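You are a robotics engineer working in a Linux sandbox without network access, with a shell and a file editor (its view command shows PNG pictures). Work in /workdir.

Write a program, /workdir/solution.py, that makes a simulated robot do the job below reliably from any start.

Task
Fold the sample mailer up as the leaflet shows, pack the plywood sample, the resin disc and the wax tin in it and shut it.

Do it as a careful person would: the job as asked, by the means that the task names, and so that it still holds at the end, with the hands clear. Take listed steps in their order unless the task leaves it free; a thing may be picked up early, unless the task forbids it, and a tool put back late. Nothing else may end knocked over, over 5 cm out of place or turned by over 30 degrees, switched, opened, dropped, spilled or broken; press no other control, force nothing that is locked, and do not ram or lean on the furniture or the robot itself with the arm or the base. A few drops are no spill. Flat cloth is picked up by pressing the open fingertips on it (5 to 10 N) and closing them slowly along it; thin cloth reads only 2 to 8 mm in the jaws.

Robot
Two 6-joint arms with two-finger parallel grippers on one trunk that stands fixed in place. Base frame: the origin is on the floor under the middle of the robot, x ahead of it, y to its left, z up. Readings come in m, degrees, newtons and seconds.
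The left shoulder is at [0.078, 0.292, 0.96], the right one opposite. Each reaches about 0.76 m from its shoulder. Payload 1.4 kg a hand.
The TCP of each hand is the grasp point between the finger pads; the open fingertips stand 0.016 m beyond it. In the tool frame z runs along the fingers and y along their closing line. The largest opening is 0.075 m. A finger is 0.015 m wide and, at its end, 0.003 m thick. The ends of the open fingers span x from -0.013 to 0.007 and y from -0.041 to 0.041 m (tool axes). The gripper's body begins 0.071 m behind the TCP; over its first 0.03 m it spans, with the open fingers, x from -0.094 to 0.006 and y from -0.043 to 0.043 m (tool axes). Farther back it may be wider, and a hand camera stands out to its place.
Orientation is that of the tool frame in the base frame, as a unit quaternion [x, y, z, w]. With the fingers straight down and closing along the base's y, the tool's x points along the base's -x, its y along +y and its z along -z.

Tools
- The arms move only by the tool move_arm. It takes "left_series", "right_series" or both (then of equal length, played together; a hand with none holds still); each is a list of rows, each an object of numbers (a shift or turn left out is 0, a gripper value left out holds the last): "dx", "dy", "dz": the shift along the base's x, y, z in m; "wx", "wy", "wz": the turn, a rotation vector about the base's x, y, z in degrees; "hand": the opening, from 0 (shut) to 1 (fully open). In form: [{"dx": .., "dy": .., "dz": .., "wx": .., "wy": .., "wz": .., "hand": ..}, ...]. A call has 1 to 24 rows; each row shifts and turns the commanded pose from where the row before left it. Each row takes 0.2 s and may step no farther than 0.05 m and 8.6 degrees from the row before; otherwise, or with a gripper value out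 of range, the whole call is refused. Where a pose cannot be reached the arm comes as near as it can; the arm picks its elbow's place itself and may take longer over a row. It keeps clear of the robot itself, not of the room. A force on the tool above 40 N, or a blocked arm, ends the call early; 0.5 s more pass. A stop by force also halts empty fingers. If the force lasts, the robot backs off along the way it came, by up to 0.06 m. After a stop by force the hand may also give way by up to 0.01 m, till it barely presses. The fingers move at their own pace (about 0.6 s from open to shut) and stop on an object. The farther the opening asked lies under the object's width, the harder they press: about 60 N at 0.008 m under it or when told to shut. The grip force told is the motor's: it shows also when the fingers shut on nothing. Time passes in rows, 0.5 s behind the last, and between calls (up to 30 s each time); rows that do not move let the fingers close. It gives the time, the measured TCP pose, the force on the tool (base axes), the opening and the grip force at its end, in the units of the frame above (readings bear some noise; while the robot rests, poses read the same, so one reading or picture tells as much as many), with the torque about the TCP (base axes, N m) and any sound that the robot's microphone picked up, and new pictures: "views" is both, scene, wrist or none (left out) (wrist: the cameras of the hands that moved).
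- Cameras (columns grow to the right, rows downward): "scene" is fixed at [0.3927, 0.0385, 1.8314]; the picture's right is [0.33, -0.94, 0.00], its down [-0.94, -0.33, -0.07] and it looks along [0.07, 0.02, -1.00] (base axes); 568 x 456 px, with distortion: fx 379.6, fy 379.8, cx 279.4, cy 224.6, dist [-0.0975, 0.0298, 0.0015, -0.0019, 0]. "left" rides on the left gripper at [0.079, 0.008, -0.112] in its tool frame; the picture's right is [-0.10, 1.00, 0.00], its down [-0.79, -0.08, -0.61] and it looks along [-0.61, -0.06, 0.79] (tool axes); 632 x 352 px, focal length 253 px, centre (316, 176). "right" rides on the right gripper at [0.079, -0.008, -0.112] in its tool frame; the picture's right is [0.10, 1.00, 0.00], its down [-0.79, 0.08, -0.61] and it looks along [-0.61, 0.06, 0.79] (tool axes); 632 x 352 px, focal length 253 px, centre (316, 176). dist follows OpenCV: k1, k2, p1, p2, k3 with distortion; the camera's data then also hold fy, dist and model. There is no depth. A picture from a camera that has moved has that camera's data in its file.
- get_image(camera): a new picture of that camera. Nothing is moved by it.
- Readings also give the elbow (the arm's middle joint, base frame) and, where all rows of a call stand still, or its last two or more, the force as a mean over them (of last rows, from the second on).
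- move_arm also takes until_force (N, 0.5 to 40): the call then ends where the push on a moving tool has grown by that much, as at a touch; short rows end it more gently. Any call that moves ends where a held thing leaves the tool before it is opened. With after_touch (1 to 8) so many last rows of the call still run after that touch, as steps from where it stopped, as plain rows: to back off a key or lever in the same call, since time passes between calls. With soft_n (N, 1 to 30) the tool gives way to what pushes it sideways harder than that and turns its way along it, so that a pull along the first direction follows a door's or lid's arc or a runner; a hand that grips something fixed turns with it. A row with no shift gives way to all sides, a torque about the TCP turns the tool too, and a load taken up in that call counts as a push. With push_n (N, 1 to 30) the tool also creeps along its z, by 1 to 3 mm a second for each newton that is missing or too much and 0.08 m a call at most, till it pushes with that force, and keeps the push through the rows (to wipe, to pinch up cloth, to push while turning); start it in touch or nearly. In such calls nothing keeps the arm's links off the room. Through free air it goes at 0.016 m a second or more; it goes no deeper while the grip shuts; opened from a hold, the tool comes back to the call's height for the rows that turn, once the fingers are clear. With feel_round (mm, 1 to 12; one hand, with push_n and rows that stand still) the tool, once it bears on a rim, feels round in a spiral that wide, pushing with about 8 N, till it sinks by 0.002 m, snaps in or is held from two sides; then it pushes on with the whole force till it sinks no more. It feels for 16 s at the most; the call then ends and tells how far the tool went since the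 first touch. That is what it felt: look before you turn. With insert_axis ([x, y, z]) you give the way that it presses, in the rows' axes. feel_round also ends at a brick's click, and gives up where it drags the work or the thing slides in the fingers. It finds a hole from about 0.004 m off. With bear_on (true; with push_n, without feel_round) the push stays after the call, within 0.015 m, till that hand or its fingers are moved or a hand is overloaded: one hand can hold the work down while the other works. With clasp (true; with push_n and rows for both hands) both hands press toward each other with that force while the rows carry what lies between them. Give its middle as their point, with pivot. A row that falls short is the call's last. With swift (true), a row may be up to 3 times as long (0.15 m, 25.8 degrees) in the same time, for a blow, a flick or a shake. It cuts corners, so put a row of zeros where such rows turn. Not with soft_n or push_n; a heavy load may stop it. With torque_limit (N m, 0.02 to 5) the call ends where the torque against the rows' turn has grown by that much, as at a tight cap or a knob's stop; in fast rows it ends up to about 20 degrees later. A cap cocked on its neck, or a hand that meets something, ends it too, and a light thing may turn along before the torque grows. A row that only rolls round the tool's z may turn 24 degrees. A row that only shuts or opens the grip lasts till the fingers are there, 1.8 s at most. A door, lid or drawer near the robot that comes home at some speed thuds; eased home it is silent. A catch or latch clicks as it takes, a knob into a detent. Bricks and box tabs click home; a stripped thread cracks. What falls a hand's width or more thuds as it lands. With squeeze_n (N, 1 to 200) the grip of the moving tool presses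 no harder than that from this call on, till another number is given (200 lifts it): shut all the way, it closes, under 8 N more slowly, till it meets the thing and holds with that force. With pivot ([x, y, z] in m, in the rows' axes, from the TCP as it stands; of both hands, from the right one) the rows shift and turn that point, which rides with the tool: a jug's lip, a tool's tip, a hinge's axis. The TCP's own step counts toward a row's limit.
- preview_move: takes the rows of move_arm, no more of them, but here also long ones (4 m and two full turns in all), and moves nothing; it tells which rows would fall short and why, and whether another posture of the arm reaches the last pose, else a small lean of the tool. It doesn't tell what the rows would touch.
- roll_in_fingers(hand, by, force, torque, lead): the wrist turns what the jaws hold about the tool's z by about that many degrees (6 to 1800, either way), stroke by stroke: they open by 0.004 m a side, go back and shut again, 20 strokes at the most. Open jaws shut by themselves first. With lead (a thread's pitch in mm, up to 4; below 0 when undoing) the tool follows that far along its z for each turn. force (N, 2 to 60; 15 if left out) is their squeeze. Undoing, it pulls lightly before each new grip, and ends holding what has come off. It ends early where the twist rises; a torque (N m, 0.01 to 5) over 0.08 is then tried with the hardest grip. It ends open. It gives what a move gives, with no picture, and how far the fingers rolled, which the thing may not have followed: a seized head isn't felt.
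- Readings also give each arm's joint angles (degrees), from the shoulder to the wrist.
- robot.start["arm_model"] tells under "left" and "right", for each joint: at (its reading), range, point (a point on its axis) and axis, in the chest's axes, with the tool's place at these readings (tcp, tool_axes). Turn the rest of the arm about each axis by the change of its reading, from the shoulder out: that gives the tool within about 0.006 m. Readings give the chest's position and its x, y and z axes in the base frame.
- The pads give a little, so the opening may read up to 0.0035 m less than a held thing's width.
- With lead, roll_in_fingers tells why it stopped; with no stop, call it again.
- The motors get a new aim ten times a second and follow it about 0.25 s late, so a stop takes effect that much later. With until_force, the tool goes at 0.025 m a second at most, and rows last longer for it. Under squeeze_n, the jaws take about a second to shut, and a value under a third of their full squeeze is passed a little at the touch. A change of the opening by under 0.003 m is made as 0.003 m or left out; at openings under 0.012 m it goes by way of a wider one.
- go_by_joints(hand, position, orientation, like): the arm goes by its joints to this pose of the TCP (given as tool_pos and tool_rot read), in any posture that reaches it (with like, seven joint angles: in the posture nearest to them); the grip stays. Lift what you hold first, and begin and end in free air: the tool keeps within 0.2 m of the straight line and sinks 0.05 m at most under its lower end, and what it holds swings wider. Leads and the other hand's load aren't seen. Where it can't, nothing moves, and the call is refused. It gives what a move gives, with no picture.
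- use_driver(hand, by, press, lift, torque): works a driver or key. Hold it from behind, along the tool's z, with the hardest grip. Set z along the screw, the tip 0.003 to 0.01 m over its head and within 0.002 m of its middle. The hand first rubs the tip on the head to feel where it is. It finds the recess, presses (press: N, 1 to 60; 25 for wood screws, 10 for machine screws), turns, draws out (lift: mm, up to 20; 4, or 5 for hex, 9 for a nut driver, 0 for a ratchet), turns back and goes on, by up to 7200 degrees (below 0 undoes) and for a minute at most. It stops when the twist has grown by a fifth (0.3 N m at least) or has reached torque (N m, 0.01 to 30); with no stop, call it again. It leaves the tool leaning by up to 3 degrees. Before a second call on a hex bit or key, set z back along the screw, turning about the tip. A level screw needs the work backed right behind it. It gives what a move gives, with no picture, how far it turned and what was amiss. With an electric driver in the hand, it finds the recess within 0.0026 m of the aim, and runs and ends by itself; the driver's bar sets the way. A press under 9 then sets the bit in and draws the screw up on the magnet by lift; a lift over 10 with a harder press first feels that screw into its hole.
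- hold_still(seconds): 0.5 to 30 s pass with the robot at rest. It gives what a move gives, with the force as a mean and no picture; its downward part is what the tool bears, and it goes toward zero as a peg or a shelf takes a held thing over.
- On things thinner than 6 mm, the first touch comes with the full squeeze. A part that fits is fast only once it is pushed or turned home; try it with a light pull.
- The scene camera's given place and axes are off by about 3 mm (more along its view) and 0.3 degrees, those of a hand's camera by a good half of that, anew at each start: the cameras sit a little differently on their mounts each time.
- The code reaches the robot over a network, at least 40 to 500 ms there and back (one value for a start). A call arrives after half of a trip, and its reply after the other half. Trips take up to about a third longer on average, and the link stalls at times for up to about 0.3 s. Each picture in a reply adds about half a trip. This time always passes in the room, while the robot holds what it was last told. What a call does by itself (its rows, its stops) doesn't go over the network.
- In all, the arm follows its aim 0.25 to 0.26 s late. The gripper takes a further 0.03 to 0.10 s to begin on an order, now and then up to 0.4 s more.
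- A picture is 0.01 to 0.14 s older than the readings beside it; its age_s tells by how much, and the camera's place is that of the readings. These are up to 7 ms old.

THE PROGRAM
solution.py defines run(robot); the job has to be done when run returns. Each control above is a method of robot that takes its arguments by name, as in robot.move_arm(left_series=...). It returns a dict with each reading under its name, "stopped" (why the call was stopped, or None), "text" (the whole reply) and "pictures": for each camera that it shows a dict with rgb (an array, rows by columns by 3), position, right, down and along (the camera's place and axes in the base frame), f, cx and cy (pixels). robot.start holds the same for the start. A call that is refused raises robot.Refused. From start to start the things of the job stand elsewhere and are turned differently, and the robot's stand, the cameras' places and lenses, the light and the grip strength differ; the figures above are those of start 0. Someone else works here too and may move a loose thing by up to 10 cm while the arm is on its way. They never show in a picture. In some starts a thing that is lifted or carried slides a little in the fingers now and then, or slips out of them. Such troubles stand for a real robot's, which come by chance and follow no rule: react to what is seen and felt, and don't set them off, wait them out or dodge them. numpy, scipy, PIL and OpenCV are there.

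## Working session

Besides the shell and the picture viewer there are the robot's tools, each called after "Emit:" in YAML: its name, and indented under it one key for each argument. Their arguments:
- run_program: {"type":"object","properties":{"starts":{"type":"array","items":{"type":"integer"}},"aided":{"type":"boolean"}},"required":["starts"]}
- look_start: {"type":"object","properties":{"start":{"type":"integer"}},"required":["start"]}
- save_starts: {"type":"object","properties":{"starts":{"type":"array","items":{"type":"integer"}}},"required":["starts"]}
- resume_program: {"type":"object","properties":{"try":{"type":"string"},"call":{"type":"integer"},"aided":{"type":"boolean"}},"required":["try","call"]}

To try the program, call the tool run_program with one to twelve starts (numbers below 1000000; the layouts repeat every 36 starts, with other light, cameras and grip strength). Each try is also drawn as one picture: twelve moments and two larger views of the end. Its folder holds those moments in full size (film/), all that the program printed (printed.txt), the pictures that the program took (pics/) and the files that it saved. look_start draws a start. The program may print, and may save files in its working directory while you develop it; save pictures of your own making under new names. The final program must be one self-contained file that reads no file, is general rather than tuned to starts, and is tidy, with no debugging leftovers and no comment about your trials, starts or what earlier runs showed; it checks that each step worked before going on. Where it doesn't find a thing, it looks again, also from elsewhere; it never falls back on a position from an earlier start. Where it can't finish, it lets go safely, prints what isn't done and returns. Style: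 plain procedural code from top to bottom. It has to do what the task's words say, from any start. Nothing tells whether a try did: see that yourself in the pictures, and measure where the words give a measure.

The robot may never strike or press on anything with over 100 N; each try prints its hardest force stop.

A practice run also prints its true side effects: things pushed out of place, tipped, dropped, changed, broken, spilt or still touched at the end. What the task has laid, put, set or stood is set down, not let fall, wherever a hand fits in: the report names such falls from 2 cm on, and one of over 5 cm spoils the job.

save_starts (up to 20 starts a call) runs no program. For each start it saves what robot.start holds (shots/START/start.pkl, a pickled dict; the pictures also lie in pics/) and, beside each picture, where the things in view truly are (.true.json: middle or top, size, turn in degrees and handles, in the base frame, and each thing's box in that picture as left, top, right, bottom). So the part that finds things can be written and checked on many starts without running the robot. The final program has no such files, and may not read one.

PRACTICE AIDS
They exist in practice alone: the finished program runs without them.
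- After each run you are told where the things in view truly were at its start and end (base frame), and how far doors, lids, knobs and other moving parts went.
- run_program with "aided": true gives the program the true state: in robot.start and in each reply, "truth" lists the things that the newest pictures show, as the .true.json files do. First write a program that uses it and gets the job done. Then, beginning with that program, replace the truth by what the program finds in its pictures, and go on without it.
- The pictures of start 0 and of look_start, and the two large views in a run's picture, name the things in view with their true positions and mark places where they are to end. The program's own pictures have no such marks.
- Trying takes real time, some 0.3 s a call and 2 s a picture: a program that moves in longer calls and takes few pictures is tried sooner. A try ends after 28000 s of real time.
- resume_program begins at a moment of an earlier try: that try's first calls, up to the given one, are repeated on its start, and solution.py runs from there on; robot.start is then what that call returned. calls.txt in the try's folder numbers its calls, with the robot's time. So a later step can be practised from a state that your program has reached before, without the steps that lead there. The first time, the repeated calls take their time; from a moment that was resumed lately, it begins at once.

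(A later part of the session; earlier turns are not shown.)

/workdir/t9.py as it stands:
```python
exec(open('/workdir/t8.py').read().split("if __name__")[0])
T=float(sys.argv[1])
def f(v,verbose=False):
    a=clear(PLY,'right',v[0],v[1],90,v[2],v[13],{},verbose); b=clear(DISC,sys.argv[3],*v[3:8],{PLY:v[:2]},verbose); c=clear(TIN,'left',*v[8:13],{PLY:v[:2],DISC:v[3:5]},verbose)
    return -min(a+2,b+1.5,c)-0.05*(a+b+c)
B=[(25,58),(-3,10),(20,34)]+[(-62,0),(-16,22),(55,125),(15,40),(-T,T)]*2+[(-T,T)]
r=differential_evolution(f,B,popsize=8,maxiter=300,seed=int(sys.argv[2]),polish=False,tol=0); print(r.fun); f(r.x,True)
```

```bash
cd /workdir
for s in 0 15 16 20 27 35; do echo "-- $s"; grep -E " (push [0-9]+|free) " runs/060_start$s/printed.txt | python3 -c "
import sys,re
for l in sys.stdin:
    if ' push ' in l: a=re.sub(r' o6.*','',l.split(' ',2)[2]).strip()
    else: print(a,'->',re.findall(r'[LR][WT]=[-0-9.]+',l))
"; done
```

```text
-- 0
push 18 level 0.9 L [129.1 164.    2.3] F[-5.8  6.6  4.1] -> ['LW=12.8', 'RW=0.3']
push 20 level 0.5 L [128.7 164.5   2.4] F[-8.3  7.2  2.3] -> ['LW=30.2', 'RW=0.3']
push 18 level 1.6 L [215.5 -21.2   2.6] F[-1.9  4.6  1.6] -> ['LT=2.2', 'RT=1.1']
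push 20 level 1.9 L [214.8 -19.9   3.3] F[-1.4  6.4  1.5] -> ['LT=10.0', 'RT=1.1']
push 18 level 1.5 R [215.2 -19.    1.5] F[-5.8 -7.3  9. ] -> ['LT=56.0', 'RT=2.2']
push 20 level 1.5 R [216.  -19.5   1.9] F[-4.9 -8.9 10.7] o59 front=80.1 back=76.5 LFE=88.2 LBE=72.3 LO=41.7 LT=56.0 LI=64.2 RFE=94.3 RT=1.3 M[410.  16. 741.] -91 t0 -> ['LT=56.0', 'RT=12.3']
-- 15
push 18 level -0.1 L [127.9 165.7   1.2] F[-1.8  5.6  3.8] -> ['LW=14.6', 'RW=0.3']
push 20 level -0.5 L [126.5 166.1   1.2] F[6.4 1.9 3.2] -> ['LW=27.8', 'RW=0.3']
push 18 level 2.5 L [215.3 -19.7   4.4] F[0.3 4.8 2.6] -> ['LT=-0.8', 'RW=-0.5', 'RT=1.1']
push 20 level 2.5 L [215.2 -18.4   4.3] F[-2.3  5.5  2.9] -> ['LT=-0.5', 'RW=-0.4', 'RT=1.1']
push 22 level 2.3 L [214.8 -20.5   5.5] F[-0.6  6.8  0.4] -> ['LT=0.7', 'RW=-0.4', 'RT=1.1']
push 24 level 2.2 L [214.5 -20.    4.9] F[-3.1  8.7  4.5] -> ['LT=14.1', 'RW=-0.4', 'RT=1.0']
push 18 level 1.7 R [221.7 -20.9   3.2] F[ -5.8 -11.1  20.8] o59 front=81.4 back=77.0 LFE=89.2 LBE=89.2 LO=89.3 LT=71.9 LI=101.5 RFE=96.1 RT=-0.6 RI=0.7 M[415.  22. 741.] -92 t0 -> ['LT=72.2', 'RT=-0.6']
push 20 level 2.3 R [221.1 -22.7   3.9] F[ -8.5 -11.6  24.4] o59 front=81.4 back=77.0 LFE=89.2 LBE=89.1 LO=89.3 LT=72.3 LI=100.8 RFE=96.1 RT=-0.8 RI=1.0 M[416.  22. 741.] -92 t0 -> ['LT=72.6']
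push 22 level 2.2 R [220.  -19.9   4.8] F[ -5.9 -11.5  17.5] o59 front=81.4 back=77.0 LFE=89.2 LBE=89.1 LO=89.3 LT=72.8 LI=99.9 RFE=96.1 RT=-0.5 RI=0.7 M[416.  21. 741.] -92 t0 -> ['LT=73.0', 'RT=-0.4']
push 24 level 2.2 R [220.5 -21.1   5. ] F[ -8.5 -13.6  26.1] o59 front=81.4 back=77.0 LFE=89.2 LBE=89.1 LO=89.2 LT=73.2 LI=99.2 RFE=96.1 RT=-0.8 RI=1.0 M[417.  21. 742.] -92 t0 -> ['LT=73.4', 'RT=0.4']
-- 16
push 18 level 0.4 L [128.8 166.6   2. ] F[-4.2  5.7  3.5] -> ['LW=8.4', 'RW=0.3']
push 20 level -0.1 L [127.7 165.9   1.2] F[-5.4  7.4  5.5] -> ['LW=24.8', 'RW=0.3']
push 22 level 0.2 L [123.8 166.1   0.7] F[-7.9  7.6  5.5] -> ['LW=31.6', 'RW=0.3']
push 18 level 1.5 L [214.6 -21.    2.3] F[-4.   7.2  8.6] -> ['LT=3.0', 'RT=1.1']
push 20 level 1.4 L [214.1 -20.    2.5] F[-3.6  7.6 10.1] -> ['LT=10.9', 'RT=1.1']
push 18 level 1.0 R [221.8 -24.    2.2] F[ -7.8 -12.6  23.7] o59 front=88.4 back=86.2 LFE=89.4 LBE=89.3 LO=89.5 LT=94.1 LI=85.2 RFE=96.5 RT=-0.8 RI=1.0 M[422.  29. 741.] -94 t0 -> ['LW=19.0', 'LT=94.1']
push 20 level 0.8 R [221.5 -23.1   2.7] F[ -8.2 -11.7  25.6] o59 front=88.4 back=86.2 LFE=89.4 LBE=89.3 LO=89.5 LT=94.1 LI=85.2 RFE=96.4 RT=-0.8 RI=1.0 M[422.  28. 741.] -95 t0 -> ['LW=19.0', 'LT=94.1', 'RT=-0.9']
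push 22 level 1.7 R [221.7 -22.4   3.3] F[ -8.1 -13.9  23.1] o59 front=88.4 back=86.3 LFE=89.4 LBE=89.3 LO=89.5 LT=94.1 LI=85.2 RFE=96.4 RT=-0.7 RI=0.9 M[423.  28. 741.] -95 t0 -> ['LW=19.0', 'LT=94.1', 'RT=-0.8']
push 24 level 0.9 R [222.5 -24.5   3.9] F[ -8.5 -14.3  29.7] o58 front=88.5 back=86.4 LFE=89.4 LBE=89.3 LO=89.5 LT=94.1 LI=85.2 RFE=96.4 RT=-1.0 RI=1.2 M[424.  27. 741.] -95 t0 -> ['LW=19.1', 'LT=94.1', 'RT=-1.0']
-- 20
push 18 level 1.7 L [130.  163.9   2.6] F[-6.   6.8  2.6] -> ['LW=18.3', 'RW=0.3']
push 20 level 1.1 L [127.1 165.4   2.1] F[-5.2  5.3  3.3] -> ['LW=29.3', 'RW=0.3']
push 18 level 1.5 L [215.4 -20.5   2. ] F[-3.2  8.3 11.3] -> ['LT=11.9', 'RW=-0.9', 'RT=1.1']
push 18 level 2.2 R [214.9 -19.3   2.5] F[-3.4 -8.6 10.9] -> ['LW=19.0', 'LT=94.4', 'RT=1.7']
push 20 level 1.9 R [214.9 -19.    3. ] F[-3.7 -9.5 12.5] -> ['LW=19.0', 'LT=94.4', 'RT=3.8']
push 22 level 2.3 R [214.6 -18.7   3. ] F[-3.6 -8.8 11. ] -> ['LW=19.1', 'LT=94.4', 'RT=13.0']
-- 27
push 18 level 1.2 L [130.5 165.2   3.1] F[-4.1  7.1  7. ] -> ['RW=0.3']
push 20 level 1.3 L [129.3 165.5   3.3] F[-3.5  6.6  6.6] -> ['LW=18.7', 'RW=0.3']
push 22 level 0.8 L [126.8 166.2   2.7] F[-4.3  6.8  7.3] -> ['LW=32.8', 'RW=0.3']
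-- 35
push 18 level 0.6 L [129.3 165.4   1.7] F[-2.4  4.4  3.7] -> ['LW=4.1', 'RW=0.3']
push 20 level 1.1 L [128.7 165.7   2.1] F[-10.5   8.2   3.7] -> ['LW=25.8', 'RW=0.3']
```

```bash
cd /workdir && wc -l src/*.py
```

```text
  160 src/a_model.py
  326 src/b_see.py
  185 src/c_move.py
  138 src/d_find.py
  298 src/e_arrange.py
  354 src/f_fold.py
   65 src/g_pack.py
  110 src/h_shut.py
   28 src/y_main.py
   80 src/z_debug.py
 1744 total
```

```bash
cd /workdir && cat src/a_model.py src/c_move.py
```

```text
import cv2
import numpy as np
from scipy.spatial.transform import Rotation

# Lengths are in mm and angles in degrees. The mailer's own frame has its origin on the table under the middle of
# the bottom panel, x along the box (left end negative), y towards the lid and z up.
TABLE = 740.0
CARD = 2.6
HANDS = ("left", "right")
SIDE = {"left": 1, "right": -1}
OTHER = {"left": "right", "right": "left"}
DOWN = np.diag([-1.0, 1.0, -1.0])
TIP = np.array([1.0, 0.0, 14.0])
FINGER_END = np.array([[x, y, z] for z, xs, ys in ((14, (-5, 7), (0, 2.3)), (-12, (-25.6, 7.7), (0, 6.4)))
                       for x in xs for y in ys])
RANGE = np.array([[-148, 173], [-88, 118], [16, 175], [-88, 88], [2, 178], [-118, 118]], float)
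S = {}


class Trouble(Exception):
    pass


def turn(vector):
    """Rotation matrix of a rotation vector."""
    angle = np.radians(np.sqrt(np.dot(vector, vector)))
    if angle < 1e-9:
        return np.eye(3)
    x, y, z = np.radians(vector) / angle
    k = np.array([[0, -z, y], [z, 0, -x], [-y, x, 0]])
    return np.eye(3) + np.sin(angle) * k + (1 - np.cos(angle)) * k @ k


def turn_between(a, b):
    return np.degrees(Rotation.from_matrix(b @ a.T).as_rotvec())


def wrap(angle):
    return (angle + 180) % 360 - 180


def sin(angle):
    return np.sin(np.radians(angle))


def cos(angle):
    return np.cos(np.radians(angle))


# ---------------------------------------------------------------- the arms

def forward(hand, q):
    """TCP position, tool axes, and a point and the axis of each joint."""
    s = SIDE[hand]
    points = np.array([[60, 0, 919], [80, 0, 960], [80, 0, 1224], [325, 0, 1284], [325, 0, 1210], [325, 0, 1175],
                       [281, 0, 1043.7]]) + [0, 300 * s, 0]
    axes = np.array([[0, 0, -s], [0, 1, 0], [0, 1, 0], [0, 1, 0], [s, 0, 0], [0, 0, s]], float)
    tool = DOWN
    for j, angle in enumerate(q - np.array([0, 0, 90, 90, 90, 0])):
        r = turn(axes[j] * angle)
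        points[j + 1:] = points[j] + (points[j + 1:] - points[j]) @ r.T
        axes[j + 1:] = axes[j + 1:] @ r.T
        tool = r @ tool
    return points[6], tool, points[:6], axes


def inverse(hand, position, tool):
    """Joint angles for a TCP pose; the elbow comes out under its range where the pose is too far away."""
    s = SIDE[hand]
    wrist = position - tool @ [44, 0, 166.3] - [60, 300 * s, 960]
    bearing = np.degrees(np.arctan2(wrist[1], wrist[0]))
    pitch, lean, roll = Rotation.from_matrix(turn([0, 0, -bearing]) @ tool @ DOWN).as_euler("YXZ", degrees=True)
    out, up = np.hypot(wrist[0], wrist[1]) + 74 * sin(pitch) - 20, wrist[2] + 74 * cos(pitch)
    bend = np.degrees(np.arccos(np.clip((out ** 2 + up ** 2 - 264 ** 2 - 252.24 ** 2) / (2 * 264 * 252.24), -1, 1)))
    shoulder = np.degrees(np.arctan2(out, up) - np.arctan2(252.24 * sin(bend), 264 + 252.24 * cos(bend)))
    elbow = bend + 13.76
    return np.array([-s * bearing, shoulder, elbow, 180 + pitch - shoulder - elbow, 90 + s * lean, s * roll])


def hand_hulls(opening):
    """Convex pieces of the gripper, in the tool frame."""
    sections = [(14, -5, 2.3), (-12, -25.6, 6.4), (-60, -60, 24), (-71, -80, 24)]
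    pieces = [np.array([[x, y, z] for x in (-94, 6) for y in (-45, 45) for z in (-71, -101)], float)]
    for s in (1, -1):
        for pair in (sections[:2], sections[1:]):
            pieces.append(np.array([[x, s * (opening / 2 + y), z] for z, back, thick in pair
                                    for x in (back, 6) for y in (0, thick)], float))
    return pieces


# ---------------------------------------------------------------- the mailer

def die_cut():
    """Each panel's parent, a point and the axis of its crease, and its outline when flat."""
    notch = [(-11 * cos(a), -104 + 11 * sin(a)) for a in range(0, 181, 30)]
    panels = {
        "bottom": (None, None, None, [(-98.2, -46.5), (98.2, -46.5), (98.2, 46.5), (-98.2, 46.5)]),
        "front": ("bottom", (0, -46.5), (-1, 0), [(-94.8, -104), *notch, (94.8, -104), (94.8, -46.5), (-94.8, -46.5)]),
        "back": ("bottom", (0, 46.5), (1, 0), [(-94.8, 46.5), (94.8, 46.5), (94.8, 104.5), (-94.8, 104.5)]),
        "lid": ("back", (0, 104.5), (1, 0), [(-87, 104.5), (87, 104.5), (87, 194.3), (-87, 194.3)]),
        "flap": ("lid", (0, 194.3), (1, 0), [(-81, 194.3), (81, 194.3), (81, 226), (78, 236), (71, 243), (61, 246),
                                             (-61, 246), (-71, 243), (-78, 236), (-81, 226)])}
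    ear = [(94.8, 50), (135.5, 50), (135.5, 87), (112, 102), (94.8, 102)]
    wing = [(87, 107), (100, 112), (113, 121), (126, 135), (135.5, 150), (135.5, 171), (87, 187)]
    for hand in HANDS:
        s = -SIDE[hand]
        for name, parent, crease, outline in [
                ("front ear", "front", 94.8, [(x, -y) for x, y in ear[::-1]]),
                ("back ear", "back", 94.8, ear),
                ("wing", "lid", 87, wing),
                ("outer", "bottom", 98.2, [(98.2, -47.5), (156.2, -47.5), (156.2, 47.5), (98.2, 47.5)]),
                ("top", hand + " outer", 156.2, [(156.2, -44), (163.1, -44), (163.1, 44), (156.2, 44)]),
                ("inner", hand + " top", 163.1, [(163.1, -43.5), (219, -41), (219, 41), (163.1, 43.5)])]:
            panels[hand + " " + name] = (parent, (s * crease, 0), (0, -s), [(s * x, y) for x, y in outline[::s]])
    return {name: (parent, point and np.array([*point, CARD / 2]), axis and np.array([*axis, 0.0]),
                   np.array([[x, y, CARD / 2] for x, y in outline]))
            for name, (parent, point, axis, outline) in panels.items()}


PANELS = die_cut()
CREASES = list(PANELS)[1:]


def panel_frames(angles):
    """For each panel the turn and shift that take it from flat to folded, in the mailer's frame."""
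    frames = {"bottom": (np.eye(3), np.zeros(3))}
    for name in CREASES:
        parent, point, axis, _ = PANELS[name]
        r, (above, shift) = turn(axis * angles.get(name, 0.0)), frames[parent]
        frames[name] = (above @ r, above @ (point - r @ point) + shift)
    return frames


def edge_samples():
    """Points along all panels' edges, the outward direction at each, and the panel's number."""
    points, normals, owners = [], [], []
    for k, (_, _, _, outline) in enumerate(PANELS.values()):
        for a, b in zip(outline, np.roll(outline, -1, 0)):
            length = np.linalg.norm(b - a)
            count = max(1, int(length / 4))
            for i in range(count):
                points.append(a + (b - a) * (i + 0.5) / count)
                normals.append(np.array([b[1] - a[1], a[0] - b[0], 0]) / length)
                owners.append(k)
    return np.array(points), np.array(normals), np.array(owners)


def carried_by(crease):
    """Which panels move when this crease is bent."""
    names = {crease}
    for name in CREASES:
        if PANELS[name][0] in names:
            names.add(name)
    return np.array([name in names for name in PANELS])


EDGE, EDGE_NORMAL, EDGE_PANEL = edge_samples()
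CARRIED = np.array([carried_by(name)[EDGE_PANEL] for name in CREASES])


# ---------------------------------------------------------------- moving
# A pose is (TCP position, tool axes, opening), truly, in the base frame.

def take(reply):
    S["reply"] = reply
    S["clicks"] = S.get("clicks", 0) + reply["text"].count("click")
    return reply


def command_for(hand, position, tool):
    """The pose to ask for so that the hand truly gets to this one."""
    q = inverse(hand, position, tool)
    return forward(hand, q - S["x"][OFFSETS[hand]])[:2]


def aimed(hand):
    """The true pose that the hand was last sent to."""
    position, tool, opening = S["sent"][hand]
    return (*forward(hand, inverse(hand, position, tool) + S["x"][OFFSETS[hand]])[:2], opening)


def margin(hand, pose):
    """Degrees left to the nearest joint limit at this pose."""
    q = inverse(hand, pose[0], pose[1]) - S["x"][OFFSETS[hand]]
    return min((q - RANGE[:, 0]).min(), (RANGE[:, 1] - q).min())


def move(speed=150.0, **paths):
    """Takes one hand or both through their lists of poses, in step."""
    options = {key: paths.pop(key) for key in list(paths) if key not in HANDS}
    rows = {hand: [] for hand in paths}
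    for k in range(max(len(path) for path in paths.values())):
        legs, count = {}, 1.0
        for hand, path in paths.items():
            position, tool, opening = path[min(k, len(path) - 1)]
            position, tool = command_for(hand, position, tool)
            shift, spin = position - S["sent"][hand][0], turn_between(S["sent"][hand][1], tool)
            count = max(count, np.linalg.norm(shift) / (0.2 * speed), np.linalg.norm(spin) / 8.4)
            legs[hand], S["sent"][hand] = (shift, spin, opening), (position, tool, opening)
        count = int(np.ceil(count - 1e-6))
        for hand, (shift, spin, opening) in legs.items():
            values = [*(shift / count / 1000), *(spin / count), min(1.0, opening / 75)]
            rows[hand] += [dict(zip(("dx", "dy", "dz", "wx", "wy", "wz", "hand"), map(float, values)))] * count
    for first in range(0, max(len(series) for series in rows.values()), 24):
        reply = take(S["robot"].move_arm(**{hand + "_series": series[first:first + 24]
                                            for hand, series in rows.items()}, **options))
        if reply["stopped"] or "out of reach" in reply["text"]:
            for hand in HANDS:
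                S["sent"][hand] = (*read_pose(hand), S["sent"][hand][2])
            return False
    return True


def shifted(pose, shift):
    return pose[0] + shift, pose[1], pose[2]


def press(hand, force, stiffness=6.0):
    """Lowers a hand in small steps till it bears on something with this force."""
    top = aimed(hand)
    depth = 0.0
    while depth < 26:
        missing = force - S["reply"][hand + "_force"][2]
        if missing < -4 or missing < 2 and true_arm(hand)[0][2] > top[0][2] - depth + 0.8:
            return
        depth += np.clip(missing / stiffness, 1.0, 3.5)
        if not go(hand, shifted(top, [0, 0, -depth]), speed=40):
            break
    raise Trouble(f"the {hand} hand finds nothing firm to press on")


def held(heading, lean=0.0, toward=0.0):
    """Tool axes: the camera looks along heading, and the hand leans from upright towards a direction."""
    return turn([-lean * sin(toward), lean * cos(toward), 0]) @ turn([0, 0, heading]) @ DOWN


def at(hand, tip, tool, opening=0.0, finger=0):
    """A pose given in the mailer's frame as for the right hand, mirrored for the left.

    tip is the place of the middle between the fingertips, or, with finger, of the pad's end on that side."""
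    position = np.array(tip, float) - tool @ (TIP + [0, finger * opening / 2, 0])
    if hand == "left":
        position, tool = position * [-1, 1, 1], np.diag([-1.0, 1, 1]) @ tool @ np.diag([1.0, -1, 1])
    r, origin = mailer_frame()
    return origin + r @ position, r @ tool, opening


def local(hand, pose, finger=0):
    """Where the fingertip is in this pose, in the terms of at()."""
    r, origin = mailer_frame()
    side = -SIDE[hand]
    return r.T @ (pose[0] + pose[1] @ (TIP + [0, side * finger * pose[2] / 2, 0]) - origin) * [side, 1, 1]


def tip_of(hand, finger=0):
    return local(hand, (*true_arm(hand)[:2], S["reply"][hand + "_opening"] * 1000), finger)


def look(*names, guesses=()):
    """Takes new pictures and refines the state from them; returns the best share of outline that was matched.

    guesses are the ways in which creases may stand if the last step went wrong."""
    pictures = {name: S["robot"].get_image(camera=name)["pictures"][name] for name in names}
    shares = [use_picture(name, picture) for name, picture in pictures.items()]
    if guesses and best_guess(pictures, guesses):
        shares = [use_picture(name, picture) for name, picture in pictures.items()]
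    return max(shares)


def balls(hand, pose):
    """The hand and forearm as balls: centre and radius."""
    position, tool, _ = pose
    _, _, points, axes = forward(hand, inverse(hand, position, tool))
    local = np.array([[-3, 0, 0, 14], [-14, 0, -40, 26], [-20, 22, -86, 30], [-20, -22, -86, 30], [-68, 22, -86, 30],
                      [-68, -22, -86, 30], [-44, 0, -130, 40], [30, 0, -125, 18], [78, 0, -120, 22]], float)
    links = [[*points[4], 45], [*(points[3] + points[4]) / 2, 45], [*(points[4] + 60 * SIDE[hand] * axes[4]), 36]]
    links += [[*(points[3] + (points[2] - points[3]) * k / 5), 45] for k in range(6)]
    return np.vstack([np.c_[position + local[:, :3] @ tool.T, local[:, 3]], links])


def apart(a, b):
    return (np.linalg.norm(a[:, None, :3] - b[:, :3], axis=2) - a[:, 3:] - b[:, 3]).min()


def reachable(hand, pose):
    """Whether the arm gets to this pose with its joints off their limits and its wrist off the chest."""
    if margin(hand, pose) < 5:
        return False
    wrist = balls(hand, pose)[:12]
    beyond = np.maximum(0, np.c_[wrist[:, 0] - 168, abs(wrist[:, 1]) - 400, abs(wrist[:, 2] - 885) - 35])
    return (np.linalg.norm(beyond, axis=1) - wrist[:, 3]).min() > 25


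def go(hand, *poses, speed=150.0, **options):
    return move(speed, **{hand: list(poses)}, **options)


def finger_skin(opening):
    """Points on the surface of both fingers, in the tool frame."""
    z = np.arange(14, -60, -1.5)
    back, thick = (np.interp(-z, (-14, 12, 60), values) for values in ((-5, -25.6, -60), (2.3, 6.4, 24)))
    return np.vstack([np.c_[back + (7 - back) * a, s * (opening / 2 + thick * b), z]
                      for a in (0, 0.33, 0.67, 1) for b in (0, 1) for s in (1, -1)])


def against(hand, panel, spot, angles, tool, gap=0.0, opening=0.0, finger=0, level=False):
    """The pose in which a finger just touches a panel's outer face, its tip opposite a spot of the flat blank.

    As in at(), all is given as for the right hand. With level, the finger is not put lower than the spot."""
    r, shift = panel_frames(angles)[panel]
    away = -r[:, 2]
    if level and away[2] < 0:
        away = away * [1, 1, 0] / np.hypot(*away[:2])
    skin, ray = finger_skin(opening), r.T @ away
    skin = [*spot, 0] + (skin[finger * skin[:, 1] >= 0] - TIP - [0, finger * opening / 2, 0]) @ (r.T @ tool).T
    backs = -skin[:, 2] / ray[2]
    corners = cv2.convexHull(PANELS[panel][3][:, :2].astype(np.float32))[:, 0]
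    runs, offsets = np.roll(corners, -1, 0) - corners, (skin + backs[:, None] * ray)[:, None, :2] - corners
    inside = (runs[:, 0] * offsets[..., 1] - runs[:, 1] * offsets[..., 0] >= 0).all(1)
    return at(hand, r @ [*spot, 0] + shift + away * (backs[inside].max(initial=0) + gap), tool, opening, finger)


def hold(hand, spot, tool, force=22):
    """Presses the card down at a spot, and keeps pressing while the other hand works."""
    go(hand, at(hand, (*spot, 70), tool), at(hand, (*spot, 6), tool))
    press(hand, force)


def let_go(hand, rise=50.0):
    go(hand, shifted(aimed(hand), [0, 0, rise]))


def follow(hand, poses, lead=(0, 0, 0), speed=120):
    """Takes a hand through these poses against a load: each aim leads its pose by what the hand trailed before.

    Returns False, at once, where the hand is blocked."""
    lead = np.array(lead, float)
    for pose in poses:
        arrived = go(hand, shifted(pose, lead), speed=speed) or "left the tool" in S["reply"]["text"]
        miss = pose[0] - true_arm(hand)[0]
        if S.get('talk'): snap('scene'); say(f'miss {miss} lead {lead}', hand)
        if not arrived or miss[2] < -7:
            return False
        lead = np.clip(lead + 0.8 * miss, [-28, -28, -7], [28, 28, 10])
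    return True
```

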